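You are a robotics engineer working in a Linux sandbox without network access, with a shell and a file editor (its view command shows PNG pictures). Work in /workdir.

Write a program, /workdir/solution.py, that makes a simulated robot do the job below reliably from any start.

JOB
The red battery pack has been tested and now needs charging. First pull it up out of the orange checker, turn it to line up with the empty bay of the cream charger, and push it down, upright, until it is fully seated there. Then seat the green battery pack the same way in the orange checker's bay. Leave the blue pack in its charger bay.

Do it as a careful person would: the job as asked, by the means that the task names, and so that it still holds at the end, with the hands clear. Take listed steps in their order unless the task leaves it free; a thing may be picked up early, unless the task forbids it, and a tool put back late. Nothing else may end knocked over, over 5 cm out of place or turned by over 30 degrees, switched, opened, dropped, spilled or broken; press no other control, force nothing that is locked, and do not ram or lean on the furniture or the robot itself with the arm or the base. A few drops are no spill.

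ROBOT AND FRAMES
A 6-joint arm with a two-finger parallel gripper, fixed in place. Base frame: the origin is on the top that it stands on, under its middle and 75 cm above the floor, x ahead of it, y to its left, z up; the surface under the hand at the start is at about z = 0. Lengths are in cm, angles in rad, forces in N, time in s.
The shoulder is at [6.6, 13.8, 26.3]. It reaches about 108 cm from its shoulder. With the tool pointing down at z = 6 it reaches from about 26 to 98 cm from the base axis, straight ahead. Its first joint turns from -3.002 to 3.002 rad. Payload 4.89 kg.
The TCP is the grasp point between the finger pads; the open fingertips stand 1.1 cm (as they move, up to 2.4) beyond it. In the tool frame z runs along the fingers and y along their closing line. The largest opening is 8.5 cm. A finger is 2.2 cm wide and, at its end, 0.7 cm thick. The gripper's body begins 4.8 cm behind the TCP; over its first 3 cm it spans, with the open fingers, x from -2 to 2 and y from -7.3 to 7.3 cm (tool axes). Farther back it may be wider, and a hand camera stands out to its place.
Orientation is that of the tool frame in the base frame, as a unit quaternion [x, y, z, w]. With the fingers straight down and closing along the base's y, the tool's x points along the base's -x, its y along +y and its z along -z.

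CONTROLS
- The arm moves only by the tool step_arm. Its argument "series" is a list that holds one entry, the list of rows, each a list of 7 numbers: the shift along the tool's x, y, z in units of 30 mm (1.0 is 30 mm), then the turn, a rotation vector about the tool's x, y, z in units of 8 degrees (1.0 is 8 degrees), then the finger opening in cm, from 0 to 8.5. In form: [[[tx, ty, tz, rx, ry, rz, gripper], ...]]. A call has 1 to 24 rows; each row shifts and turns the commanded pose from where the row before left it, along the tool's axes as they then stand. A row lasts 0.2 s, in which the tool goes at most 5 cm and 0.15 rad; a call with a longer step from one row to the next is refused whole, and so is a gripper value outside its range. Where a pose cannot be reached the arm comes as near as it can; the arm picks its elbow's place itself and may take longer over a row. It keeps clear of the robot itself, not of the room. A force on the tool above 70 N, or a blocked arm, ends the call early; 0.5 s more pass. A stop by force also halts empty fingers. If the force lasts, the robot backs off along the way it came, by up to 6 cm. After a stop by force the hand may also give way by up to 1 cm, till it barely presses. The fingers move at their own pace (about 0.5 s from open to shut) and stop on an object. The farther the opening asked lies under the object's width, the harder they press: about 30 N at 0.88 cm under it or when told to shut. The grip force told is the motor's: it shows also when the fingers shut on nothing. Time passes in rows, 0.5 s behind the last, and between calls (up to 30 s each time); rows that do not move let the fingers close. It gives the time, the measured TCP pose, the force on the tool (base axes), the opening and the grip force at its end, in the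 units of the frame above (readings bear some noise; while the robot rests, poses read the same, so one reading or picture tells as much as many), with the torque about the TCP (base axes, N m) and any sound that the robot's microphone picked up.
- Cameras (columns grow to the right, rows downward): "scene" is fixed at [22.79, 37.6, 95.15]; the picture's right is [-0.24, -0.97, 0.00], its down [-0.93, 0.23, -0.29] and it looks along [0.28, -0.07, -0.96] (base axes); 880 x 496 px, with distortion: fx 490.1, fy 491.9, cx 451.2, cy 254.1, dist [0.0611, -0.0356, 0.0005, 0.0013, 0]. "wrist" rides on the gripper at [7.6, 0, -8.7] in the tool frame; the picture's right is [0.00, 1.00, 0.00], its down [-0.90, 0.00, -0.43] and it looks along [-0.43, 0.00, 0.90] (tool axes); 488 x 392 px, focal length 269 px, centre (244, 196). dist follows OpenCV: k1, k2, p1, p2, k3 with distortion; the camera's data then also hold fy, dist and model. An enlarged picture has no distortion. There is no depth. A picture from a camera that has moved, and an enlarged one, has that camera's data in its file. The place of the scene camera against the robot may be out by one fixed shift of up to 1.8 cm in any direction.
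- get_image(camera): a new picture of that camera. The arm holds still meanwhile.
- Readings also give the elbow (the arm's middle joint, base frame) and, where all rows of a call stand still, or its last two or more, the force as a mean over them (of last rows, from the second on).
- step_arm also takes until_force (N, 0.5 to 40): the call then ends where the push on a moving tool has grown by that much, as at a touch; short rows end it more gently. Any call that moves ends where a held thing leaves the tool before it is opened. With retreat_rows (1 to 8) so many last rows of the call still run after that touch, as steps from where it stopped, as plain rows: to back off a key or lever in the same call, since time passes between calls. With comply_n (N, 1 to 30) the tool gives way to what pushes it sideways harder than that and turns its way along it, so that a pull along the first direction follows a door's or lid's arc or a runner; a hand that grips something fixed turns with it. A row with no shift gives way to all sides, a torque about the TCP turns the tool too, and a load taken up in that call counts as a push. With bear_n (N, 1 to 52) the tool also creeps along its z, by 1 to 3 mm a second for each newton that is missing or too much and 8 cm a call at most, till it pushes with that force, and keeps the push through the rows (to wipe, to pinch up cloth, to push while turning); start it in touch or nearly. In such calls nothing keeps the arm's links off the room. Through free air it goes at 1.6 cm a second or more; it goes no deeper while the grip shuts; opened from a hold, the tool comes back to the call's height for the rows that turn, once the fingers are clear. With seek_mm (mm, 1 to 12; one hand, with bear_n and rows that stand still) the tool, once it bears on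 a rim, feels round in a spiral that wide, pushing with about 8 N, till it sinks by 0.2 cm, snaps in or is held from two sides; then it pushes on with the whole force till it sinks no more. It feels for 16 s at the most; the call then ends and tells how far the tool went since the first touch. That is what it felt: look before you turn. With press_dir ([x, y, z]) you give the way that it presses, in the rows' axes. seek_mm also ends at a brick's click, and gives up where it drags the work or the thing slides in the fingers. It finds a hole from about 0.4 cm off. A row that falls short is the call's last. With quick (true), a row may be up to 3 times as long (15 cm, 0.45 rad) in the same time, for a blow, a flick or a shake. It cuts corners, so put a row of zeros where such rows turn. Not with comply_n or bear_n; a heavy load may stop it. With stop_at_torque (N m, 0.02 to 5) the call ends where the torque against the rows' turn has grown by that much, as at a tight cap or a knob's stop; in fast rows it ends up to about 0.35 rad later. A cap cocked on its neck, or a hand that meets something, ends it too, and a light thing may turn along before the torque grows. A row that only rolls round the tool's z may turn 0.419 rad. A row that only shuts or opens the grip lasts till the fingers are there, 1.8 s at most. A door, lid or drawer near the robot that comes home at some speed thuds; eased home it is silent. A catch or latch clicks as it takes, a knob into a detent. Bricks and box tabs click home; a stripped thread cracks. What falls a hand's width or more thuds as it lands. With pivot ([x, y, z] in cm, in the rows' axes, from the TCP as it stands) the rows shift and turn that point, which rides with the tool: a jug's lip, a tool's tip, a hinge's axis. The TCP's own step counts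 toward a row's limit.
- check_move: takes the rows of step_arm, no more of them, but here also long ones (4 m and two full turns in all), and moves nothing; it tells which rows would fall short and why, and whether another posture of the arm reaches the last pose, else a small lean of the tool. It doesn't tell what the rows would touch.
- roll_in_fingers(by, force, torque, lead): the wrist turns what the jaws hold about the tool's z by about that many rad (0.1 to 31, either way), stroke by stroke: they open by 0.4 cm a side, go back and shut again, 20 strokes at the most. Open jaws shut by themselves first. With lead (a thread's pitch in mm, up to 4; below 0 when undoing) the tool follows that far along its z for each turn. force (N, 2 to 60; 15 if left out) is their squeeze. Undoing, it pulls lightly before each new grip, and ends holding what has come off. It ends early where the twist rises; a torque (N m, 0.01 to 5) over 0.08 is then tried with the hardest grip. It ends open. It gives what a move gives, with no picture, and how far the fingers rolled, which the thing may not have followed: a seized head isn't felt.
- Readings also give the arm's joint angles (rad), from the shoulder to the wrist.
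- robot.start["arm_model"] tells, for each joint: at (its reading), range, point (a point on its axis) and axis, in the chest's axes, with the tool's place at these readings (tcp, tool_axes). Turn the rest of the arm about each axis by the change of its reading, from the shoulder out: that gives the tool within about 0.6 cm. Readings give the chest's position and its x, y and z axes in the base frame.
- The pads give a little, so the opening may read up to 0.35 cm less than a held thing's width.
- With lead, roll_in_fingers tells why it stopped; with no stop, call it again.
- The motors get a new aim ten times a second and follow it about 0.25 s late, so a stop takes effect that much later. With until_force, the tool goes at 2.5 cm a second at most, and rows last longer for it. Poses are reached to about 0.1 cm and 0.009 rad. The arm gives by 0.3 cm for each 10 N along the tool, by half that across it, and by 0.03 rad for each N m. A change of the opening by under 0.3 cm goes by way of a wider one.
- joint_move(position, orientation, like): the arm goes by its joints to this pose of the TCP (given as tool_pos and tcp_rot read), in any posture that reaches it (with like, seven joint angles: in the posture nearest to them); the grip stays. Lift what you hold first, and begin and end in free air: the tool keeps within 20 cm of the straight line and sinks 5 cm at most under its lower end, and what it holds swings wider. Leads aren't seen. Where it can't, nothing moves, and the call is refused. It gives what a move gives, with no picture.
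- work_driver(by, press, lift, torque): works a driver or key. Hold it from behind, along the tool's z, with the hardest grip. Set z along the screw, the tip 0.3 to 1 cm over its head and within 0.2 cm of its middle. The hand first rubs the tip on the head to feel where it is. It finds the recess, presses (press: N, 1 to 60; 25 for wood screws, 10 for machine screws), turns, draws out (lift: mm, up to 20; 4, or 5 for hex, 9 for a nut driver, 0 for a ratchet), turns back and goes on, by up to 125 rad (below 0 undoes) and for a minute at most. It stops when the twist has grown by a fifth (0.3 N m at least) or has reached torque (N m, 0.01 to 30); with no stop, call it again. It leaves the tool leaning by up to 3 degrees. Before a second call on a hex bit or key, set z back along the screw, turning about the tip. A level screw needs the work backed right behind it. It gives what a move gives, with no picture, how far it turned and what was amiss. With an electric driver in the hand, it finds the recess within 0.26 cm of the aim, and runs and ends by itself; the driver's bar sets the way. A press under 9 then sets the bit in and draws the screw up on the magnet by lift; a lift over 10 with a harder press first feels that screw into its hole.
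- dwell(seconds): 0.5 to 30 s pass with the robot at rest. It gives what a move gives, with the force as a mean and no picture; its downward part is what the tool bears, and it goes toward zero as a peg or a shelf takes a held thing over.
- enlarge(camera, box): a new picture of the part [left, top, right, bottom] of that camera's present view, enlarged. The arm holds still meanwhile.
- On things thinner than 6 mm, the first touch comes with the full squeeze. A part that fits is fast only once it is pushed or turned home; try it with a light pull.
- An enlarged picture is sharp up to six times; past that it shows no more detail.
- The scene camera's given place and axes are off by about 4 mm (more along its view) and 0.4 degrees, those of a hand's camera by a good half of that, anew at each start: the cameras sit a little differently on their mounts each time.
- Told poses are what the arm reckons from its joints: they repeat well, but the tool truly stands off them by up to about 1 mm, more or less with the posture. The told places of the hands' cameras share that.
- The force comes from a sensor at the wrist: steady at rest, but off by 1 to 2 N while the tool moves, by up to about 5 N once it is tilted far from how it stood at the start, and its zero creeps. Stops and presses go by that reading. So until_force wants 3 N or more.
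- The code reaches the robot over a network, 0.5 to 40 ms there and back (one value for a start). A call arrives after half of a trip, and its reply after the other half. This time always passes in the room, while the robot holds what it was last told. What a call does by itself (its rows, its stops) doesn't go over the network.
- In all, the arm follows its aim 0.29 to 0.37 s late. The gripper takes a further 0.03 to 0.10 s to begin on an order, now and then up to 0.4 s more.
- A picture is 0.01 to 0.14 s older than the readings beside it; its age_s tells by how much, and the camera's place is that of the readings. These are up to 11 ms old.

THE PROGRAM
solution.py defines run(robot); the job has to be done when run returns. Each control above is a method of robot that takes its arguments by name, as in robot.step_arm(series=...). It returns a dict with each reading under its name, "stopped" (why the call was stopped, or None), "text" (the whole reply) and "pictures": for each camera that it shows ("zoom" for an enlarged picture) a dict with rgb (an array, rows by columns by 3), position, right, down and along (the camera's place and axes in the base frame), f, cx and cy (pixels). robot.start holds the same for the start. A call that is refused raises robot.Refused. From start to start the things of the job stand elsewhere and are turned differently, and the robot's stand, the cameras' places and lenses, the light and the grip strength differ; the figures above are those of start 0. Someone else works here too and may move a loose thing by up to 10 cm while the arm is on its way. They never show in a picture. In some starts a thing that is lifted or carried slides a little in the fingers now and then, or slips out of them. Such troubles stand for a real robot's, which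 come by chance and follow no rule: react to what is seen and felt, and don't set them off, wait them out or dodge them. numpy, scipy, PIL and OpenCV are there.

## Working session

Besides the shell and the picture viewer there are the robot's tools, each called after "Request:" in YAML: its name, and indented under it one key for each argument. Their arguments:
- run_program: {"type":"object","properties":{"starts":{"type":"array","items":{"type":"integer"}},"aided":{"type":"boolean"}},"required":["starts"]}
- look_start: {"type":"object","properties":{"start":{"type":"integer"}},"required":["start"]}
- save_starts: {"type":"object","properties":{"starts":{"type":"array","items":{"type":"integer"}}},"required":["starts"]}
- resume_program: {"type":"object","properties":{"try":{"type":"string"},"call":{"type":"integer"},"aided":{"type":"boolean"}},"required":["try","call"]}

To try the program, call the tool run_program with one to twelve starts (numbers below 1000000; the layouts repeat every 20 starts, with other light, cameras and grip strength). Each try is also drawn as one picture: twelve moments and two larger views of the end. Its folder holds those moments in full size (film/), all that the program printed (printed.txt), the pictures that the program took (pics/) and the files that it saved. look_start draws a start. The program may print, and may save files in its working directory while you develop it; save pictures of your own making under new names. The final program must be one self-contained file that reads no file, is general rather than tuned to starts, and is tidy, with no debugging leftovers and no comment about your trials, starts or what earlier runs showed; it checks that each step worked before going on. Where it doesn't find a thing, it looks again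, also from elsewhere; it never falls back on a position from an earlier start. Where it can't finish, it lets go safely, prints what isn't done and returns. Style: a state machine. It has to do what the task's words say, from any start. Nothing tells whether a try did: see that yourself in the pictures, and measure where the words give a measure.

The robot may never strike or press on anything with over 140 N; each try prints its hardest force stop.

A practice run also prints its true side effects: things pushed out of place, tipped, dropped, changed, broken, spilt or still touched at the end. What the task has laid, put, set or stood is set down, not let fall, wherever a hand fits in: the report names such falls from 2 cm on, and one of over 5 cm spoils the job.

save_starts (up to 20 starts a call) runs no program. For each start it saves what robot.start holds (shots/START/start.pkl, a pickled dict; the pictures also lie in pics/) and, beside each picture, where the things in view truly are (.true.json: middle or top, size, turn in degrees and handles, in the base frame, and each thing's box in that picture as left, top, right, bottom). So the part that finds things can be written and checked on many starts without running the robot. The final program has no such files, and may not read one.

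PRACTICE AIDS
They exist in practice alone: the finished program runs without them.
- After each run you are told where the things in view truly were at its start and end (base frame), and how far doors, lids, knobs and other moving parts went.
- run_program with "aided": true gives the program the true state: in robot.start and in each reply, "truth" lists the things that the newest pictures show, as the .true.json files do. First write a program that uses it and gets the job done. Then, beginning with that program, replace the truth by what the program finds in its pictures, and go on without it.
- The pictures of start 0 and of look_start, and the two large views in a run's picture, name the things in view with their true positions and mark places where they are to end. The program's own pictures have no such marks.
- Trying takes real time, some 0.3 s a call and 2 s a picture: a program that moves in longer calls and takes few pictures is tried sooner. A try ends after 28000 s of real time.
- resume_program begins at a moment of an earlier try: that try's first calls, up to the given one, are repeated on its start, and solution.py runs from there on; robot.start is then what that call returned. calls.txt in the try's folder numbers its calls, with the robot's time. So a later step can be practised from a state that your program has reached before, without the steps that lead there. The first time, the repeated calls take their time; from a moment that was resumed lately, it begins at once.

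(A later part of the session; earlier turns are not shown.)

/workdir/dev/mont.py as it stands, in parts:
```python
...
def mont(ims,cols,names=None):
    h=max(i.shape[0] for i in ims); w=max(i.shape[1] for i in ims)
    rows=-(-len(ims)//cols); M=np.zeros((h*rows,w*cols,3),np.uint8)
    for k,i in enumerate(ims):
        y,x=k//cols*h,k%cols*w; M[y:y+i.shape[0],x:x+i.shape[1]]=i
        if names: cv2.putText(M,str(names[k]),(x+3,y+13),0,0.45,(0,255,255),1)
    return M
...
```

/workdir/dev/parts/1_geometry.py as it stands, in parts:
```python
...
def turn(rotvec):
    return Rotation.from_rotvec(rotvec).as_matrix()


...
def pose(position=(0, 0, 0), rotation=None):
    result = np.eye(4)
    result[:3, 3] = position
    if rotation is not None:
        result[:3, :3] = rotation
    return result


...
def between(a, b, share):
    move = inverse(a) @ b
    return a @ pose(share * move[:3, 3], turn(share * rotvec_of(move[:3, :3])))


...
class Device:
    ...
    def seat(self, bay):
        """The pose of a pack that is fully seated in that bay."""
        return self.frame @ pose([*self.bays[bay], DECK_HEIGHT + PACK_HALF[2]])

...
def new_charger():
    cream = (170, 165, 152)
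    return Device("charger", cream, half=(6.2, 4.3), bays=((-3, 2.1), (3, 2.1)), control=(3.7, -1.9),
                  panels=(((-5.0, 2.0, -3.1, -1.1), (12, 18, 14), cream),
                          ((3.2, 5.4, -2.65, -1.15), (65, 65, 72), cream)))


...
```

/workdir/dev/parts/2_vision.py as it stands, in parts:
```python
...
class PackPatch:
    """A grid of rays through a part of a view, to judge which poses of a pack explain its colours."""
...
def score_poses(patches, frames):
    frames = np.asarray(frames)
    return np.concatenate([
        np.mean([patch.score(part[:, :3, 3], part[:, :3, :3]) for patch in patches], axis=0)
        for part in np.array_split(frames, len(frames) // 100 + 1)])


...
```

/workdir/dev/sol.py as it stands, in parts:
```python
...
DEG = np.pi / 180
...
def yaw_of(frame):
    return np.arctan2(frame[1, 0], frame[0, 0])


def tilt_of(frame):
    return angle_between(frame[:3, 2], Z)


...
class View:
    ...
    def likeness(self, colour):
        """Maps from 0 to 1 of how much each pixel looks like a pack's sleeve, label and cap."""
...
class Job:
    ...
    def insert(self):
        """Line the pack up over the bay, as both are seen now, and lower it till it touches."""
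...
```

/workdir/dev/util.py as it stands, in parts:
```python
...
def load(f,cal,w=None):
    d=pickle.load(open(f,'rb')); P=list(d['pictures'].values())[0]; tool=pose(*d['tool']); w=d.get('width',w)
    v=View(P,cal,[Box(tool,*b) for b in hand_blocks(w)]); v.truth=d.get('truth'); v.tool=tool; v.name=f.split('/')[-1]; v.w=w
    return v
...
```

```bash
cd /workdir; cat dev/parts/5_job.py
```

```text
# ------------------------------------------------------------------------------------------------
# The state machine
# ------------------------------------------------------------------------------------------------

SURVEY_HEIGHT, INSPECT_HEIGHT = 27.0, 15.0
DEVICE_SUPPORT, PACK_SUPPORT = 0.65, 0.5  # the share of a model's edges that has to be seen
LEAST_HOLD = 1.5  # how far a pack has to reach in between the pads to be carried
TOUCH_FORCE, SEAT_FORCE, PULL_FORCE = 6.0, 10.0, 25.0
SEAT_TOLERANCE = 0.9
SEAT_OFFSETS = ((0, 0), (0, 0), (0.25, 0), (-0.25, 0), (0, 0.25), (0, -0.25), (0.5, 0), (-0.5, 0))


class State(Enum):
    FIND_DEVICES = auto()
    CALIBRATE = auto()
    MEASURE_CHARGER = auto()
    FIND_PACK = auto()
    PLAN = auto()
    GRASP = auto()
    LIFT = auto()
    CARRY = auto()
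    INSERT = auto()
    PRESS = auto()
    SET_DOWN = auto()
    RECOVER = auto()
    CHECK_SEAT = auto()
    FINAL_CHECK = auto()
    DONE = auto()


MOST_VISITS = {State.FIND_DEVICES: 4, State.FINAL_CHECK: 3}
MOST_VISITS_OTHERWISE = 30


class Job:
    """Each state is the method of its name; it checks its own result and gives the next state."""

    def __init__(self, robot):
        self.robot, self.arm = robot, Arm(robot)
        self.kinematics = Kinematics(robot.start)
        self.bench = Bench(self.kinematics)
        self.targets = {"red": self.bench.charger, "green": self.bench.checker}
        self.to_seat = list(self.targets)
        self.visits = Counter()
        self.course = None  # the plan that is being carried out
        self.in_hand = None  # the held pack's pose in the tool frame
        self.misses = 0

    def run(self):
        state = State.FIND_DEVICES
        try:
            while state is not State.DONE:
                self.visits[state] += 1
                if self.visits[state] > MOST_VISITS.get(state, MOST_VISITS_OTHERWISE):
                    raise Stuck(f"too many tries at {state.name}")
                state = getattr(self, state.name.lower())()
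            print("Done: the red pack is seated in the charger and the green pack in the checker.")
        except (Stuck, self.robot.Refused) as reason:
            self.give_up(reason)

    @property
    def colour(self):
        return self.to_seat[0]

    def seat_of(self, colour):
        return self.targets[colour].seat(self.targets[colour].free_bay)

    # Moving

    def travel(self, goal):
        """Take the empty hand to a pose over the things; True if it got there."""
        for _ in range(2):
            path = None if goal is None else self.bench.route(self.arm.tool, goal, self.arm.opening)
            if path is None:
                return False
            if self.arm.follow(path, TRAVEL_SPEED):
                return True
        return False

    def rise(self):
        tool = self.arm.tool
        if tool[2, 3] < HOVER_HEIGHT - 0.3:
            self.arm.follow([at_height(tool, HOVER_HEIGHT)], CARRY_SPEED)

    def over(self, point, height, bearing):
        """A tool pose over a point, or as near to it as the work area allows."""
        outside = self.bench.beyond_area(point)[0]
        position = point[:2] - unit(outside) * max(np.linalg.norm(outside) - 8, 0)
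        return self.kinematics.pointing_down([*position, height],
                                             self.kinematics.azimuth(position) + bearing * DEG)

    def move_pack(self, goal, speed, until_force=None):
        return self.arm.follow([goal @ inverse(self.in_hand)], speed, until_force)

    def carry_to(self, goal):
        path = self.bench.route(self.arm.tool, goal @ inverse(self.in_hand), self.course.grasp.width,
                                self.colour, self.in_hand)
        return path is not None and self.arm.follow(path, CARRY_SPEED)

    def release(self):
        self.bench.packs[self.colour] = self.held_pack
        self.arm.set_opening(self.course.grasp.opening)
        if self.arm.width < self.course.grasp.opening - 0.4:
            self.arm.set_opening(self.course.grasp.opening)
        self.in_hand = None
        self.rise()

    # Sensing

    @property
    def held_pack(self):
        return self.arm.tool @ self.in_hand

    def is_holding(self):
        return abs(self.arm.width - self.course.grasp.width) < 0.5

    def hold_is_poor(self):
        return tip_reach(self.arm.width) - apply(self.in_hand, PACK_CORNERS)[:, 2].min() < LEAST_HOLD

    def check_hold(self, side_play=0.04):
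        """Measure how the pack sits in the fingers; False if it is no longer there."""
        if not self.is_holding():
            return False
        pack = self.held_pack
        corners = apply(pack, PACK_CORNERS)
        view = self.arm.look_closely(np.vstack([corners, corners - 3 * Z]))
        pads = self.arm.tool @ pose((tip_reach(self.arm.width) - PAD_DEPTH) * Z)
        seen, support = fit_held_pack(view, self.colour, pack, pads, side_play,
                                      self.bench.boxes(self.colour))
        if support > 0.3:
            self.in_hand = inverse(self.arm.tool) @ seen
        return True

    def overview(self):
        view = self.arm.look()
        self.bench.overviews.append(view)
        return view

    def look_at_device(self, device):
        hx, hy = device.half
        corners = list(product((-hx, hx), (-hy, hy), (0, RIM_HEIGHT)))
        return self.arm.look_closely(apply(device.frame, corners))

    def track_device(self, device):
        """Measure a device's pose from where the hand is, also if it has been moved."""
        others = self.bench.pack_boxes()
        if self.in_hand is not None:
            others = self.bench.pack_boxes(self.colour) + [pack_box(self.held_pack)]
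        frame, support = fit_device([self.look_at_device(device)], device, device.frame, others)
        if support < DEVICE_SUPPORT:
            view = self.arm.look()
            frame, support = fit_device([view], device, match_device(view, device, device.frame[:3, 3], 14), others)
            if support < DEVICE_SUPPORT:
                return False
        for colour, pack in self.bench.packs.items():
            if any(distance(pack, device.seat(bay)) < 1 for bay in range(len(device.bays))):
                self.bench.packs[colour] = frame @ inverse(device.frame) @ pack
        device.frame = frame
        return True

    def track_pack(self, colour, expected, leeway):
        """Measure a resting pack from where the hand is; False unless it is about as expected."""
        view = self.arm.look_closely(apply(expected, PACK_CORNERS))
        pack, support = fit_pack([view], colour, [expected], ON_BENCH, self.bench.boxes(colour))
        if support < PACK_SUPPORT or distance(pack, expected) > leeway or twist(pack, expected) > 0.2:
            return False
        self.bench.packs[colour] = pack
        return True

    def sightings(self, view, colour, near=None):
        """Rough poses of what may be that pack, in or near the work area or else near a point."""
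        def wanted(point):
            if near is not None:
                return np.linalg.norm((point - near)[:2]) < 14
            return self.bench.overhang(point) < 28

        return [pack for pack, score in spot_packs(view, colour, self.bench.boxes(colour), wanted)
                if score > 2 * LEAST_PACK_AREA]

    def search(self, colour):
        """Yield places where the pack may be: its last one, then those seen from one vantage after another."""
        centre = self.bench.checker.frame[:3, 3]
        if colour in self.bench.packs:
            centre = self.bench.packs.pop(colour)[:3, 3]
            yield centre
        outward = turn(self.kinematics.azimuth(centre) * Z)
        for ahead, aside, bearing in ((-14, 0, 0), (0, 0, 90), (-28, 0, 90), (0, 0, -90), (-28, 0, -90),
                                      (5, -15, 0), (5, 15, 0)):
            if self.travel(self.over(centre + outward @ [ahead, aside, 0], SURVEY_HEIGHT, bearing)):
                for pack in self.sightings(self.overview(), colour)[:2]:
                    yield pack[:3, 3]
        for pack in self.sightings(self.arm.look("scene"), colour):
            yield pack[:3, 3]

    def inspect(self, colour, place):
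        """Look at a place from two sides; the pose of the pack if it is at or near that place."""
        boxes, views, middles = self.bench.boxes(colour), [], []

        def worth(tool):
            view = self.arm.view_from(tool)
            around = place + np.array(list(product((-3, 0, 3), (-3, 0, 3), (0, 2))))
            apart = min((angle_between(view.eye - place, old.eye - place) for old in views), default=0)
            return view.shows(around, boxes).mean() + 4 * min(apart, 0.45) - 0.1 * twist(tool, self.arm.tool)

        for _ in range(3):
            tools = [self.over(place, INSPECT_HEIGHT, bearing) for bearing in range(-150, 151, 30)]
            if not self.travel(max((tool for tool in tools if tool is not None), key=worth, default=None)):
                return None
            seen = self.sightings(self.overview(), colour, place)
            if not seen:
                return None
            if views and np.linalg.norm((seen[0][:3, 3] - place)[:2]) > 3:
                views, middles = [], []
            place = seen[0][:3, 3]
            views.append(self.arm.look_closely(place + 4.5 * np.vstack([np.eye(3), -np.eye(3)])))
            middles.append(place)
            if len(views) > 1:
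                rough = pose(crossing(views, middles), seen[0][:3, :3])
                pack, support = fit_loose_pack(views, colour, rough, boxes)
                if support > PACK_SUPPORT:
                    return settled(pack)
        return None

    # States

    def find_devices(self):
        """Find the checker and the charger with the scene camera, swinging the arm aside if need be."""
        home, shoulder = self.arm.tool, pose(self.kinematics.shoulder)
        swings = (0, 25, -25) if self.visits[State.FIND_DEVICES] == 1 else (25, 0)
        missing = [self.bench.checker, self.bench.charger]
        for angle in swings:
            aside = shoulder @ pose(rotation=turn(angle * DEG * Z)) @ inverse(shoulder) @ home
            if distance(aside, self.arm.tool) > 1 and not self.travel(aside):
                continue
            view = self.arm.look("scene")
            for device in list(missing):
                frame, support = fit_device([view], device, match_device(view, device, shoulder[:3, 3], 105))
                if support > DEVICE_SUPPORT:
                    device.frame = frame
                    missing.remove(device)
            if not missing:
                return State.CALIBRATE
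        raise Stuck(f"the {missing[0].name} was not found")

    def calibrate(self):
        """Look at the checker from three sides, to learn both its pose and the wrist camera's."""
        checker, calibration = self.bench.checker, self.arm.calibrations["wrist"]
        if not self.travel(self.over(checker.frame[:3, 3], SURVEY_HEIGHT, -90)):
            return State.FIND_DEVICES
        view = self.arm.look()
        wood, points = view.from_above(checker.frame[:3, 3], 14, 0.0, 0.5)
        gains = calibration.gains * BENCH_RGB / np.median(wood[view.shows(points)], axis=0)
        calibration.gains = gains / gains.mean()
        self.bench.packs["red"] = checker.seat(0)
        if not self.track_device(checker):
            return State.FIND_DEVICES
        self.note_green_pack()
        views = []
        for bearing in (-90, 0, 90):
            if self.travel(self.over(checker.frame[:3, 3], HOVER_HEIGHT, bearing)):
                views.append(self.look_at_device(checker))
        frame, support = fit_device(views, checker, checker.frame, self.bench.pack_boxes(), calibration)
        if len(views) < 2 or support < 0.8:
            calibration.mount = pose()
            return State.FIND_DEVICES
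        checker.frame = frame
        self.bench.packs["red"] = checker.seat(0)
        return State.MEASURE_CHARGER

    def note_green_pack(self):
        """Keep the green pack's rough place, so that the red one is carried round it."""
        for pack in self.sightings(self.overview(), "green")[:1]:
            self.bench.packs["green"] = pack

    def measure_charger(self):
        """Measure the charger from near by and see which of its bays holds the blue pack."""
        charger = self.bench.charger
        for bearing in (0, -60, 60):
            if not (self.travel(self.over(charger.frame[:3, 3], INSPECT_HEIGHT, bearing))
                    and self.track_device(charger)):
                continue
            self.note_green_pack()
            seats = [charger.seat(bay) for bay in (0, 1)]
            patch = PackPatch(self.bench.overviews[-1], "blue", between(*seats, 0.5)[:3, 3], 9, charger.boxes())
            blue = score_poses([patch], seats)
            if blue.max() > LEAST_PACK_AREA:
                charger.free_bay, self.bench.packs["blue"] = int(blue.argmin()), seats[blue.argmax()]
                return State.FIND_PACK
        return State.FIND_DEVICES

    def find_pack(self):
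        for _ in range(2):
            tried = []
            for place in self.search(self.colour):
                if sum(np.linalg.norm((place - old)[:2]) < 4 for old in tried) < 2:
                    tried.append(place)
                    pack = self.inspect(self.colour, place)
                    if pack is not None:
                        self.bench.packs[self.colour] = pack
                        return State.PLAN
        raise Stuck(f"the {self.colour} pack was not found")

    def plan(self):
        self.course = self.bench.plan(self.colour, self.seat_of(self.colour))
        if self.course is None:
            raise Stuck(f"the hand can't get at the {self.colour} pack where it is")
        return State.GRASP

    def grasp(self):
        """Come down round the pack, seeing before and after that it is still in its place, and grip it."""
        grasp, packs, colour = self.course.grasp, self.bench.packs, self.colour
        self.arm.opening = grasp.opening
        if self.travel(hovering(packs[colour] @ grasp.tool)):
            if not self.track_pack(colour, packs[colour], leeway=1.0):
                return State.RECOVER
            tool = packs[colour] @ grasp.tool
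            if self.arm.follow([hovering(tool), tool], FEEL_SPEED, TOUCH_FORCE):
                if not self.track_pack(colour, packs[colour], leeway=0.6):
                    return State.RECOVER
                self.arm.set_opening(0)
                if self.is_holding():
                    self.in_hand = squared_by_pads(inverse(self.arm.tool) @ packs[colour])
                    self.misses = 0
                    seat = self.seat_of(colour)
                    at_home = distance(self.held_pack, seat) < 0.7 and twist(self.held_pack, seat) < 0.3
                    return State.PRESS if at_home else State.LIFT
        self.bench.failed_grasps.append((packs[colour] @ grasp.tool, grasp.opening))
        return State.RECOVER

    def lift(self):
        """Pull the pack straight up till it clears the bays; put it back if the hold has become poor."""
        source = self.held_pack
        for _ in range(3):
            free = self.move_pack(at_carry_height(self.held_pack), FEEL_SPEED, PULL_FORCE)
            if not self.check_hold():
                return State.RECOVER
            if not free or self.hold_is_poor():
                break
            if lowest_point(self.held_pack) > CARRY_HEIGHT - 0.4:
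                return State.CARRY
        self.course = Plan(self.course.grasp, at_height(self.held_pack, source[2, 3]), False)
        return State.SET_DOWN

    def carry(self):
        """Bring the pack over its goal, turning it on the way; beside a bay, check the hold once more."""
        if not self.course.into_bay:
            arrived = self.carry_to(at_carry_height(self.course.goal))
            if not self.check_hold(side_play=0.5):
                return State.RECOVER
            return State.SET_DOWN if arrived else self.put_aside()
        seat = at_carry_height(self.seat_of(self.colour))
        others = [pack for colour, pack in self.bench.packs.items() if colour != self.colour]
        beside = min((seat @ pose(offset) for offset in (6.5 * X, -6.5 * X, 5.5 * Y)), key=lambda stop: (
            distance(stop, self.held_pack) + 50 * any(distance(stop, pack) < 7.5 for pack in others)
            + 100 * (self.kinematics.posture(stop @ inverse(self.in_hand)) is None)))
        arrived = distance(self.held_pack, seat) < 2 or self.carry_to(beside)
        if not self.check_hold():
            return State.RECOVER
        if not arrived or self.hold_is_poor():
            return self.put_aside()
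        return State.INSERT

    def put_aside(self):
        """Change course to the nearest bare place, to take the pack afresh from there."""
        pack, grasp = self.held_pack, replace(self.course.grasp, tool=inverse(self.in_hand))
        goal = self.bench.resting_place(pack, grasp, RESTS[:5], self.bench.free_spots(pack[:3, 3], self.colour),
                                        self.bench.boxes(self.colour, hollow=False))
        if goal is None or not self.carry_to(at_carry_height(goal)):
            goal = shifted(self.held_pack, -lowest_point(self.held_pack) * Z)
        self.course = Plan(grasp, goal, False)
        return State.SET_DOWN if self.is_holding() else State.RECOVER

    def insert(self):
        """Line the pack up over the bay, as both are seen now, and lower it till it touches."""
        above = at_carry_height(self.seat_of(self.colour))
        path = [pack @ inverse(self.in_hand) for pack in (at_carry_height(self.held_pack), above)]
        arrived = self.arm.follow(path, FEEL_SPEED, TOUCH_FORCE)
        if not self.check_hold():
            return State.RECOVER
        if self.misses >= len(SEAT_OFFSETS):
            return self.put_aside()
        offset = pose([*SEAT_OFFSETS[self.misses], 0])
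        self.misses += 1
        if not arrived:
            return State.INSERT
        if not self.track_device(self.targets[self.colour]):
            self.move_pack(shifted(above, 6 * Z), CARRY_SPEED)
            self.track_device(self.targets[self.colour])
            return State.INSERT
        seat = self.seat_of(self.colour) @ offset
        if distance(at_carry_height(seat), above) > 1.5:
            return State.INSERT
        path = [at_height(seat, self.held_pack[2, 3]), shifted(seat, -(SEAT_TOLERANCE + 0.5) * Z)]
        self.arm.follow([pack @ inverse(self.in_hand) for pack in path], CREEP_SPEED, TOUCH_FORCE)
        if not self.check_hold():
            return State.RECOVER
        return State.PRESS if self.held_pack[2, 3] < seat[2, 3] + SEAT_TOLERANCE else State.INSERT

    def press(self):
        """Push down in small steps till the bay's floor pushes back firmly, then ease off and let go."""
        unloaded = min(self.arm.force[2], 1.0)
        for _ in range(6):
            self.arm.follow([shifted(self.arm.tool, -0.55 * Z)], CREEP_SPEED)
            if not self.is_holding():
                return State.RECOVER
            if self.arm.force[2] - unloaded > SEAT_FORCE:
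                self.release()
                return State.CHECK_SEAT
        return State.RECOVER

    def set_down(self):
        goal = self.course.goal
        path = [at_height(goal, self.held_pack[2, 3]), shifted(goal, -1.5 * Z)]
        self.arm.follow([pack @ inverse(self.in_hand) for pack in path], CREEP_SPEED, TOUCH_FORCE - 2)
        self.release()
        self.arm.set_opening(FULL_OPENING)
        return State.FIND_PACK

    def recover(self):
        """After a lost or missed pack: open, draw back and look for it anew."""
        if self.in_hand is not None:
            print(f"The {self.colour} pack slipped out of the fingers; looking for it.")
            self.bench.packs[self.colour] = at_height(self.held_pack, PACK_HALF[2])
            self.in_hand = None
        self.arm.set_opening(max(self.course.grasp.opening, self.arm.width + 0.5 * (self.arm.opening == 0)))
        self.rise()
        self.arm.set_opening(FULL_OPENING)
        return State.FIND_PACK

    def check_seat(self):
        seated = self.track_pack(self.colour, self.seat_of(self.colour), leeway=0.6)
        self.arm.set_opening(FULL_OPENING)
        if seated:
            self.to_seat.pop(0)
        return State.FIND_PACK if self.to_seat else State.FINAL_CHECK

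    def final_check(self):
        """See from above that both packs are in their bays, and leave the hand well clear of them."""
        for colour, device in self.targets.items():
            for bearing in (0, -60, 60):
                if (self.travel(self.over(self.seat_of(colour)[:3, 3], INSPECT_HEIGHT, bearing))
                        and self.track_device(device) and self.track_pack(colour, self.seat_of(colour), 0.6)):
                    break
            else:
                self.to_seat.append(colour)
        if self.to_seat:
            return State.FIND_PACK
        self.travel(self.over(self.bench.checker.frame[:3, 3], SURVEY_HEIGHT, 0))
        return State.DONE

    def give_up(self, reason):
        try:
            if self.in_hand is not None and self.put_aside() is State.SET_DOWN:
                self.set_down()
            self.rise()
        except self.robot.Refused as refusal:
            print(f"The hand could not be drawn back: {refusal}")
        undone = [f"the {colour} pack is not seated in the {self.targets[colour].name}" for colour in self.to_seat]
        print(f"Not done ({reason}): {'; '.join(undone) or 'the last check is missing'}.")


def run(robot):
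    Job(robot).run()
```

```bash
cd /workdir; ls runs/006_start10 runs/006_start9; cut -c1-230 runs/006_start10/log.txt | head -90; cat dev/util.py dev/mont.py
```

```text
runs/006_start10:
001_fit_device.pkl
004_fit_device.pkl
005_spot_packs.pkl
011_fit_device.pkl
013_fit_device.pkl
014_spot_packs.pkl
016_fit_device.pkl
017_spot_packs.pkl
019_fit_device.pkl
020_spot_packs.pkl
022_fit_device.pkl
024_fit_device.pkl
027_fit_device.pkl
028_spot_packs.pkl
034_fit_device.pkl
036_fit_device.pkl
037_spot_packs.pkl
039_fit_device.pkl
040_spot_packs.pkl
042_fit_device.pkl
043_spot_packs.pkl
045_fit_device.pkl
047_fit_device.pkl
050_fit_device.pkl
051_spot_packs.pkl
057_fit_device.pkl
059_fit_device.pkl
060_spot_packs.pkl
062_fit_device.pkl
063_spot_packs.pkl
065_fit_device.pkl
066_spot_packs.pkl
068_spot_packs.pkl
070_spot_packs.pkl
072_spot_packs.pkl
075_spot_packs.pkl
078_spot_packs.pkl
080_spot_packs.pkl
083_spot_packs.pkl
085_spot_packs.pkl
087_spot_packs.pkl
089_spot_packs.pkl
090_spot_packs.pkl
092_spot_packs.pkl
094_spot_packs.pkl
097_spot_packs.pkl
100_spot_packs.pkl
102_spot_packs.pkl
104_spot_packs.pkl
107_spot_packs.pkl
109_spot_packs.pkl
111_spot_packs.pkl
113_spot_packs.pkl
114_spot_packs.pkl
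calls.txt
film
film.png
log.txt
pics
printed.txt
solution.py

runs/006_start9:
001_fit_device.pkl
004_fit_device.pkl
005_spot_packs.pkl
011_fit_device.pkl
013_fit_device.pkl
014_spot_packs.pkl
016_spot_packs.pkl
019_spot_packs.pkl
021_spot_packs.pkl
023_spot_packs.pkl
026_spot_packs.pkl
029_spot_packs.pkl
031_spot_packs.pkl
034_spot_packs.pkl
036_spot_packs.pkl
038_spot_packs.pkl
040_spot_packs.pkl
041_spot_packs.pkl
043_spot_packs.pkl
045_spot_packs.pkl
048_spot_packs.pkl
051_spot_packs.pkl
053_spot_packs.pkl
055_spot_packs.pkl
058_spot_packs.pkl
060_spot_packs.pkl
062_spot_packs.pkl
064_spot_packs.pkl
065_spot_packs.pkl
calls.txt
film
film.png
log.txt
pics
printed.txt
solution.py
FIND_DEVICES
        TRUE [([8.0, 74.2, 5.2], 0.0, 0), ([0.6, 45.0, 3.6], 175.0, 0)]
    fit_device #1 (<[ 8.52 71.02  0.  ] yaw -0 tilt 0>, 0.88) 0.0s
    fit_device #1 (<[26.65 84.21  0.  ] yaw -90 tilt 0>, 0.88) 0.0s
CALIBRATE
     step 2 5 t 8.3 [8.51, 71.03, 26.94] F [0.1, -0.3, -0.2] w 8.51 0.1  
    fit_device #4 (<[ 8.26 71.43  0.  ] yaw 0 tilt 0>, 0.99) 0.0s
    spot_packs #5 ((<[27.11 87.2   2.  ] yaw -10 tilt 90>, 0.01), (<[26.05 86.94  2.  ] yaw -177 tilt 90>, -0.83), (<[ 1.01 44.14  1.1 ] yaw 177 tilt 90>, -1.33)) 0.8s
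     step 6 5 t 11.0 [8.32, 71.39, 13.06] F [0.0, 0.5, -0.1] w 8.51 0.1  
     step 8 14 t 14.5 [8.24, 71.42, 13.04] F [0.1, 0.2, 0.2] w 8.51 0.0  
     step 10 14 t 18.0 [8.23, 71.45, 13.04] F [0.3, 0.1, 0.5] w 8.51 0.1  
    fit_device #11 (<[ 8.09 71.57  0.  ] yaw 0 tilt 0>, 1.00) 0.1s
MEASURE_CHARGER
     step 12 15 t 21.9 [26.58, 84.32, 14.94] F [-0.4, -0.1, -0.1] w 8.51 0.0  
    fit_device #13 (<[26.18 84.34  0.  ] yaw -90 tilt 0>, 0.72) 0.0s
    spot_packs #14 ((<[24.09 85.4   2.  ] yaw 101 tilt 90>, -2.73)) 0.2s
     step 15 10 t 24.9 [26.16, 84.42, 15.07] F [-0.1, 0.1, 0.0] w 8.51 0.1  
    fit_device #16 (<[26.21 84.99  0.  ] yaw -90 tilt 0>, 0.87) 0.0s
    spot_packs #17 ((<[24.55 86.19  3.6 ] yaw 93 tilt 0>, -1.79)) 0.2s
     step 18 18 t 29.6 [26.25, 84.9, 15.09] F [-0.2, -0.3, 0.0] w 8.51 0.1  
    fit_device #19 (<[26.17 84.97  0.  ] yaw -90 tilt 0>, 0.91) 0.1s
    spot_packs #20 ((<[23.32 85.9   3.6 ] yaw -30 tilt 0>, -4.92)) 0.2s
FIND_DEVICES
     step 21 12 t 33.1 [-11.52, 85.61, 15.07] F [0.4, 0.2, 0.0] w 8.51 0.0  
    fit_device #22 (<[34.23  4.47  0.  ] yaw -90 tilt 0>, 0.45) 0.0s
    fit_device #22 (<[26.67 84.21  0.  ] yaw -90 tilt 0>, 0.81) 0.0s
     step 23 12 t 42.1 [26.25, 85.02, 14.91] F [-0.3, 0.5, -0.1] w 8.51 0.0  
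    fit_device #24 (<[ 8.54 71.1   0.  ] yaw -1 tilt 0>, 0.88) 0.0s
CALIBRATE
     step 25 20 t 50.1 [8.43, 71.2, 27.04] F [0.3, 0.7, -0.5] w 8.51 0.0  
    fit_device #27 (<[ 8.15 71.61  0.  ] yaw 0 tilt 0>, 1.00) 0.1s
    spot_packs #28 ((<[ 0.89 44.24  1.1 ] yaw 178 tilt 90>, 0.09), (<[24.9  85.91  2.  ] yaw -2 tilt 90>, -1.42)) 0.4s
     step 29 5 t 52.4 [8.19, 71.64, 12.99] F [0.3, 0.4, 0.3] w 8.51 0.0  
     step 31 14 t 55.9 [8.23, 71.63, 12.98] F [0.1, 0.6, 0.1] w 8.51 0.0  
     step 33 14 t 59.5 [8.13, 71.66, 12.98] F [0.2, 0.0, 0.2] w 8.51 0.1  
    fit_device #34 (<[ 8.08 71.6   0.  ] yaw 0 tilt 0>, 1.00) 0.2s
MEASURE_CHARGER
     step 35 15 t 63.4 [26.63, 84.2, 15.0] F [-0.2, 0.1, -0.3] w 8.51 0.0  
    fit_device #36 (<[26.19 84.34  0.  ] yaw -90 tilt 0>, 0.72) 0.1s
    spot_packs #37 ((<[24.03 85.8   2.  ] yaw -79 tilt 90>, 0.88)) 0.3s
     step 38 10 t 66.5 [26.2, 84.34, 15.01] F [0.0, 0.1, -0.3] w 8.51 0.1  
    fit_device #39 (<[26.22 84.99  0.  ] yaw -90 tilt 0>, 0.85) 0.1s
    spot_packs #40 ((<[23.54 86.38  2.  ] yaw -96 tilt 90>, -1.51)) 0.2s
     step 41 18 t 71.2 [26.22, 84.97, 14.98] F [0.0, -0.5, 0.2] w 8.51 0.1  
    fit_device #42 (<[26.18 84.98  0.  ] yaw -90 tilt 0>, 0.91) 0.0s
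    spot_packs #43 () 0.0s
FIND_DEVICES
     step 44 12 t 74.4 [-11.58, 85.49, 14.92] F [0.2, 0.2, -0.1] w 8.51 0.0  
    fit_device #45 (<[33.16  4.49  0.  ] yaw -90 tilt 0>, 0.46) 0.0s
    fit_device #45 (<[26.67 84.21  0.  ] yaw -90 tilt 0>, 0.80) 0.0s
     step 46 12 t 83.0 [26.22, 85.11, 14.83] F [-0.5, 0.2, -0.3] w 8.51 0.0  
    fit_device #47 (<[ 8.53 71.11  0.  ] yaw -0 tilt 0>, 0.88) 0.0s
CALIBRATE
     step 48 20 t 90.5 [8.5, 71.08, 26.99] F [0.4, 0.5, -0.6] w 8.51 0.1  
    fit_device #50 (<[ 8.16 71.56  0.  ] yaw 0 tilt 0>, 0.99) 0.1s
    spot_packs #51 ((<[24.91 86.75  2.  ] yaw -149 tilt 90>, -0.64), (<[ 0.04 45.12  2.  ] yaw -122 tilt 90>, -7.19), (<[ 1.56 45.06  2.  ] yaw 92 tilt 90>, -8.16)) 0.7s
     step 52 5 t 93.1 [8.12, 71.57, 12.99] F [0.2, 0.2, 0.4] w 8.51 0.0  
     step 54 14 t 96.7 [8.12, 71.57, 13.0] F [0.1, 0.2, 0.0] w 8.51 0.0  
     step 56 14 t 100.2 [8.1, 71.57, 12.98] F [0.4, 0.0, 0.1] w 8.51 0.1  
    fit_device #57 (<[ 8.09 71.58  0.  ] yaw 0 tilt 0>, 1.00) 0.2s
MEASURE_CHARGER
     step 58 15 t 104.2 [26.69, 84.19, 15.08] F [-0.3, -0.1, 0.0] w 8.51 0.1  
    fit_device #59 (<[26.17 84.32  0.  ] yaw -90 tilt 0>, 0.72) 0.1s
    spot_packs #60 () 0.0s
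     step 61 9 t 106.8 [26.17, 84.32, 15.05] F [0.4, -0.1, -0.4] w 8.51 0.1  
    fit_device #62 (<[26.21 85.    0.  ] yaw -90 tilt 0>, 0.89) 0.1s
    spot_packs #63 () 0.0s
     step 64 18 t 111.3 [26.24, 84.98, 15.01] F [0.2, 0.2, 0.1] w 8.51 0.1  
    fit_device #65 (<[26.17 84.99  0.  ] yaw -90 tilt 0>, 0.91) 0.1s
    spot_packs #66 () 0.0s
FIND_PACK
     step 67 7 t 113.5 [8.02, 74.17, 14.92] F [0.5, 0.2, -0.1] w 8.51 0.1  
    spot_packs #68 ((<[ 8.49 74.56  3.6 ] yaw -90 tilt 0>, 0.63)) 0.2s
     step 69 10 t 116.5 [7.61, 60.23, 27.09] F [0.3, 0.4, 0.0] w 8.51 0.0  
    spot_packs #70 ((<[ 8.06 74.25  5.2 ] yaw -0 tilt 0>, 3.44)) 0.3s
     step 71 7 t 118.9 [8.14, 74.28, 14.98] F [-0.2, -0.2, 0.3] w 8.51 0.1  
    spot_packs #72 ((<[ 8.07 74.15  5.2 ] yaw -3 tilt 0>, 3.97)) 0.3s
     step 74 14 t 122.8 [8.07, 74.13, 14.95] F [0.1, -0.5, -0.5] w 8.51 0.1  
    spot_packs #75 ((<[ 7.86 73.98  3.6 ] yaw 94 tilt 0>, 1.03)) 0.3s
     step 76 24 t 128.7 [8.07, 74.15, 26.52] F [0.2, 0.4, -0.5] w 8.51 0.1  
     step 77 3 t 130.0 [8.08, 74.17, 26.97] F [0.4, 0.4, -0.4] w 8.51 0.0  
    spot_packs #78 ((<[ 7.66 74.21  3.6 ] yaw -3 tilt 0>, 2.85)) 0.3s
     step 79 9 t 132.9 [7.21, 46.24, 27.02] F [0.3, 0.5, 0.0] w 8.51 0.1  
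    spot_packs #80 ((<[ 7.85 76.51  1.1 ] yaw 170 tilt 90>, 1.26), (<[ 6.14 79.04  2.  ] yaw 119 tilt 90>, -1.00)) 0.4s
     step 81 24 t 138.8 [8.05, 72.89, 26.99] F [-0.2, -0.2, -0.2] w 8.51 0.0  
     step 82 3 t 140.1 [8.09, 74.16, 27.0] F [0.0, -0.4, 0.3] w 8.51 0.2  
    spot_packs #83 ((<[ 8.48 74.07  3.6 ] yaw 173 tilt 0>, 1.84)) 0.4s
     step 84 9 t 143.0 [7.22, 46.17, 26.96] F [0.4, 0.3, 0.1] w 8.51 0.0  
    spot_packs #85 ((<[ 8.09 76.64  1.1 ] yaw -152 tilt 90>, 1.54), (<[10.45 78.99  2.  ] yaw -129 tilt 90>, -0.71)) 0.5s
     step 86 12 t 146.7 [23.21, 78.65, 27.05] F [0.2, -0.5, -0.2] w 8.51 0.0  
import sys,pickle,json,time,os,glob; sys.path.insert(0,'/workdir/dev')
from sol import *
from mont import mont
np.set_printoptions(precision=2,suppress=True,linewidth=200)
def load(f,cal,w=None):
    d=pickle.load(open(f,'rb')); P=list(d['pictures'].values())[0]; tool=pose(*d['tool']); w=d.get('width',w)
    v=View(P,cal,[Box(tool,*b) for b in hand_blocks(w)]); v.truth=d.get('truth'); v.tool=tool; v.name=f.split('/')[-1]; v.w=w
    return v
def draw(v,frame,edges_from,boxes=(),im=None,col=(0,255,255),k=1):
    if im is None: im=cv2.resize(np.ascontiguousarray(v.raw[:,:,::-1]),None,fx=k,fy=k,interpolation=cv2.INTER_CUBIC)
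    e=edges_from(apply(inverse(frame),v.eye)); p=apply(frame,e[:,0]); p=p[v.shows(p,boxes)]
    for u in v.project(p): cv2.circle(im,tuple((((u+.5)*k-.5)*16).astype(int).tolist()),10,col,-1,cv2.LINE_AA,4)
    return im
def tpose(t): return pose(t.get('centre',t.get('top')),turn(Z*t['yaw']*DEG))
import sys,cv2,numpy as np,pickle
def load(f):
    if f.endswith('.pkl'):
        d=pickle.load(open(f,'rb')); return np.ascontiguousarray(list(d['pictures'].values())[0]['rgb'][:,:,::-1])
    return cv2.imread(f)
def mont(ims,cols,names=None):
    h=max(i.shape[0] for i in ims); w=max(i.shape[1] for i in ims)
    rows=-(-len(ims)//cols); M=np.zeros((h*rows,w*cols,3),np.uint8)
    for k,i in enumerate(ims):
        y,x=k//cols*h,k%cols*w; M[y:y+i.shape[0],x:x+i.shape[1]]=i
        if names: cv2.putText(M,str(names[k]),(x+3,y+13),0,0.45,(0,255,255),1)
    return M
if __name__=='__main__':
    fs=sys.argv[3:]
    cv2.imwrite(sys.argv[1],mont([load(f) for f in fs],int(sys.argv[2]),[f.split('/')[-1] for f in fs]))
```

```bash
cd /workdir; cat >> dev/util.py <<'EOF'
import sol as _sol
def _obj(x):
    if isinstance(x,tuple) and len(x)==3 and isinstance(x[0],str) and x[0]=='@':
        o=object.__new__(getattr(_sol,x[1])); o.__dict__.update({k:_obj(v) for k,v in x[2].items()})
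        if x[1]=='View': o.rgb=(o.raw*o.calibration.gains).astype(np.float32)
        return o
    if isinstance(x,(list,tuple)): return type(x)(_obj(y) for y in x)
    return x
def args(f): return _obj(pickle.load(open(f,'rb')))
def bgr(v): return np.ascontiguousarray(np.clip(v.rgb,0,255).astype(np.uint8)[:,:,::-1])
def like(v,c): return (np.dstack(v.likeness(c)[::-1])*255).astype(np.uint8)
def fmt(x): return f"<{x[:3,3]} yaw {yaw_of(x)/DEG:.0f} tilt {tilt_of(x)/DEG:.0f}>"
EOF
cat > /tmp/a.py <<'EOF'
import sys; sys.path.insert(0,'/workdir/dev')
from util import *
ims=[];names=[]
for n,c in ((5,'green'),(14,'blue'),(68,'red'),(72,'red')):
    v,col,boxes,_=args(f'/workdir/runs/006_start10/{n:03d}_spot_packs.pkl')
    print(v.calibration.gains)
    ims+=[bgr(v),like(v,c)]; names+=[n,c]
cv2.imwrite('/workdir/dev/a.png',mont(ims,4,names))
EOF
python3 /tmp/a.py
```

```text
[0.99 1.   1.01]
[0.99 1.   1.01]
[0.99 1.   1.01]
[0.99 1.   1.01]
```

View /workdir/dev/a.png

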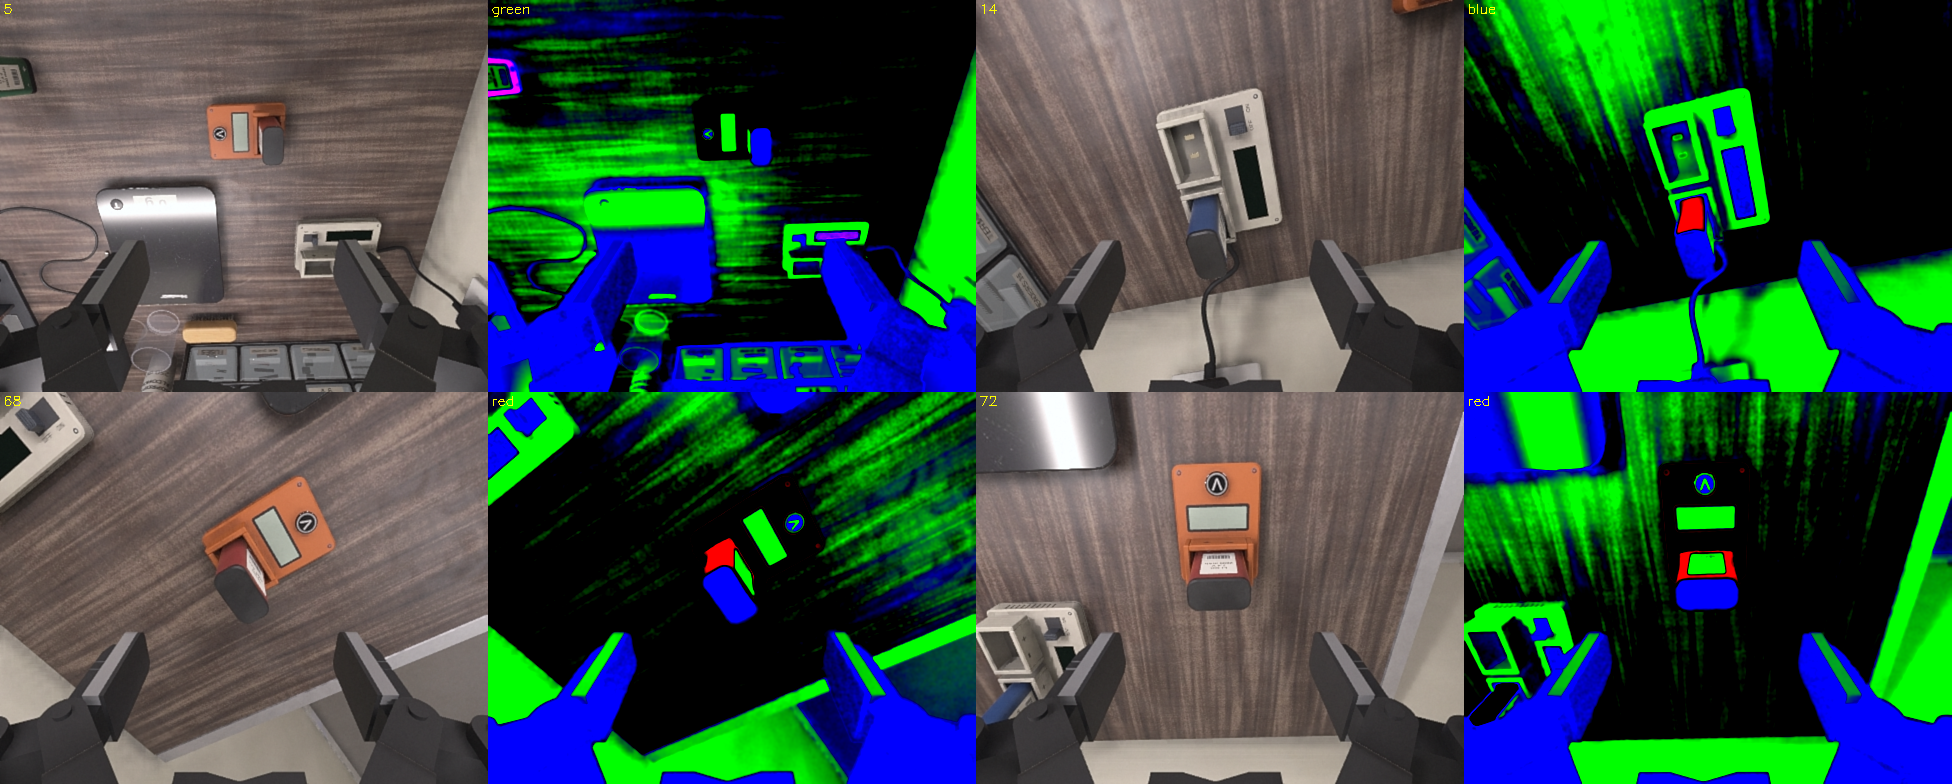

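```bash
cd /workdir; cat > /tmp/a.py <<'EOF'
import sys; sys.path.insert(0,'/workdir/dev')
from util import *
ch=new_charger(); ch.frame=pose([26.15,85,0],turn(-90*DEG*Z))
for n in (14,17,20,37,40,43,66):
    v,col,boxes,_=args(f'/workdir/runs/006_start10/{n:03d}_spot_packs.pkl')
    seats=[ch.seat(0),ch.seat(1)]
    for cnt in (34,100):
        p=PackPatch(v,'blue',between(*seats,.5)[:3,3],9,ch.boxes(),cnt); print(n,cnt,score_poses([p],seats),end='  ')
    print()
for n in (68,70,72,75,78,80,83):
    v,col,boxes,_=args(f'/workdir/runs/006_start10/{n:03d}_spot_packs.pkl')
    t=pose([8.08,74.2,5.2])
    for cnt in (34,100):
        p=PackPatch(v,'red',t[:3,3],6,boxes,cnt); print(n,cnt,score_poses([p],[t]),end='  ')
    print()
EOF
python3 /tmp/a.py; sed -n 1,45p runs/006_start9/log.txt | cut -c1-200
```

```text
14 34 [ 3.16 -8.87]  14 100 [ 3.32 -8.45]  
17 34 [-0.84 -9.83]  17 100 [-0.09 -9.89]  
20 34 [ 0.86 -8.09]  20 100 [ 0.67 -7.93]  
37 34 [ 4.59 -9.25]  37 100 [ 3.83 -8.71]  
40 34 [-1.39 -9.38]  40 100 [  0.12 -10.16]  
43 34 [ 1.04 -7.54]  43 100 [ 0.7  -7.62]  
66 34 [ 1.08 -7.74]  66 100 [ 0.77 -7.41]  
68 34 [3.3]  68 100 [3.34]  
70 34 [1.49]  70 100 [1.61]  
72 34 [4.05]  72 100 [3.31]  
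75 34 [2.67]  75 100 [2.99]  
78 34 [1.42]  78 100 [1.52]  
80 34 [2.14]  80 100 [1.91]  
83 34 [1.54]  83 100 [1.33]  
FIND_DEVICES
        TRUE [([8.0, 84.2, 5.2], 0.0, 0), ([10.6, 55.8, 3.6], 67.0, 0)]
    fit_device #1 (<[ 8.59 81.76  0.  ] yaw 0 tilt 0>, 0.96) 0.1s
    fit_device #1 (<[26.54 94.93  0.  ] yaw -90 tilt 0>, 0.88) 0.0s
CALIBRATE
     step 2 10 t 9.1 [8.55, 81.76, 27.0] F [0.2, -0.5, 0.0] w 8.52 0.2  
    fit_device #4 (<[ 8.05 81.59  0.  ] yaw -0 tilt 0>, 1.00) 0.0s
    spot_packs #5 ((<[10.61 55.51  3.6 ] yaw 69 tilt 0>, 29.95)) 0.2s
     step 6 5 t 11.1 [8.07, 81.62, 13.01] F [0.2, 0.0, 0.7] w 8.52 0.0  
     step 8 14 t 14.5 [8.04, 81.62, 13.0] F [0.3, 0.0, -0.3] w 8.52 0.1  
     step 10 14 t 18.0 [8.03, 81.65, 12.99] F [0.2, -0.4, -0.2] w 8.52 0.0  
    fit_device #11 (<[ 8.09 81.7   0.  ] yaw -0 tilt 0>, 1.00) 0.1s
MEASURE_CHARGER
     step 12 15 t 21.8 [26.61, 94.94, 15.13] F [-0.6, -0.2, -0.2] w 8.52 0.0  
    fit_device #13 (<[26.17 95.24  0.  ] yaw -90 tilt 0>, 1.00) 0.0s
    spot_packs #14 () 0.0s
FIND_PACK
     step 15 7 t 23.9 [7.99, 84.34, 14.99] F [0.4, 0.3, -0.2] w 8.52 0.0  
    spot_packs #16 ((<[ 8.2  85.02  3.6 ] yaw -1 tilt 0>, 3.56), (<[ 8.14 85.03  3.6 ] yaw -3 tilt 0>, 3.28)) 0.5s
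     step 18 14 t 27.9 [8.19, 84.99, 14.96] F [0.0, -0.3, -0.3] w 8.52 0.1  
    spot_packs #19 ((<[ 8.18 84.34  3.6 ] yaw -72 tilt 0>, 1.07)) 0.3s
     step 20 14 t 31.6 [7.83, 70.31, 27.03] F [0.1, 0.0, -0.2] w 8.52 0.1  
    spot_packs #21 ((<[ 8.19 84.37  5.2 ] yaw -1 tilt 0>, 3.56)) 0.2s
     step 22 7 t 33.9 [8.22, 84.42, 15.0] F [0.3, 0.0, 0.1] w 8.52 0.0  
    spot_packs #23 ((<[ 8.17 85.    3.6 ] yaw -3 tilt 0>, 3.04), (<[ 8.11 84.72  3.6 ] yaw -43 tilt 0>, -0.67)) 0.5s
     step 25 14 t 37.9 [8.2, 84.93, 15.03] F [0.2, -0.2, -0.3] w 8.52 0.0  
    spot_packs #26 ((<[ 7.99 84.36  3.6 ] yaw 72 tilt 0>, 0.78)) 0.2s
     step 27 24 t 43.5 [8.08, 84.43, 26.54] F [0.2, 0.6, -0.8] w 8.52 0.1  
     step 28 3 t 44.8 [8.04, 84.31, 26.98] F [0.4, 0.3, -0.5] w 8.52 0.1  
    spot_packs #29 ((<[ 7.69 84.22  3.6 ] yaw 179 tilt 0>, 2.33)) 0.2s
     step 30 9 t 47.4 [7.4, 56.3, 27.11] F [0.1, 0.3, -0.1] w 8.52 0.1  
    spot_packs #31 ((<[ 8.46 86.65  1.1 ] yaw 146 tilt 90>, 1.15), (<[ 5.97 87.48  2.  ] yaw -92 tilt 90>, -3.32)) 0.4s
     step 32 24 t 53.3 [8.03, 82.94, 26.96] F [0.0, -0.3, 0.0] w 8.52 0.0  
     step 33 3 t 54.5 [8.09, 84.33, 26.95] F [0.1, 0.0, -0.3] w 8.52 0.0  
    spot_packs #34 ((<[ 8.14 84.37  5.2 ] yaw -2 tilt 0>, 2.31)) 0.2s
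     step 35 9 t 57.2 [7.48, 56.33, 27.06] F [-0.1, 0.5, 0.0] w 8.52 0.1  
    spot_packs #36 ((<[ 8.23 86.95  1.1 ] yaw -152 tilt 90>, 0.73), (<[10.56 89.24  2.  ] yaw -155 tilt 90>, -0.84)) 0.3s
     step 37 12 t 60.5 [23.2, 88.8, 26.94] F [-0.2, -0.3, -0.5] w 8.52 0.1  
    spot_packs #38 ((<[ 8.11 83.77  3.6 ] yaw -94 tilt 0>, 3.59)) 0.2s
     step 39 8 t 63.0 [0.59, 87.02, 27.01] F [0.3, -0.1, 0.1] w 8.52 0.1  
    spot_packs #40 ((<[ 8.2  84.96  3.6 ] yaw 26 tilt 0>, 1.70)) 0.2s
    spot_packs #41 () 0.0s
     step 42 7 t 65.3 [7.72, 67.65, 27.01] F [0.1, 0.1, -0.1] w 8.52 0.0  
    spot_packs #43 ((<[ 8.14 84.43  5.2 ] yaw -2 tilt 0>, 4.81)) 0.2s
     step 44 7 t 67.5 [8.13, 84.41, 14.93] F [0.0, -0.5, 0.3] w 8.52 0.1  
```

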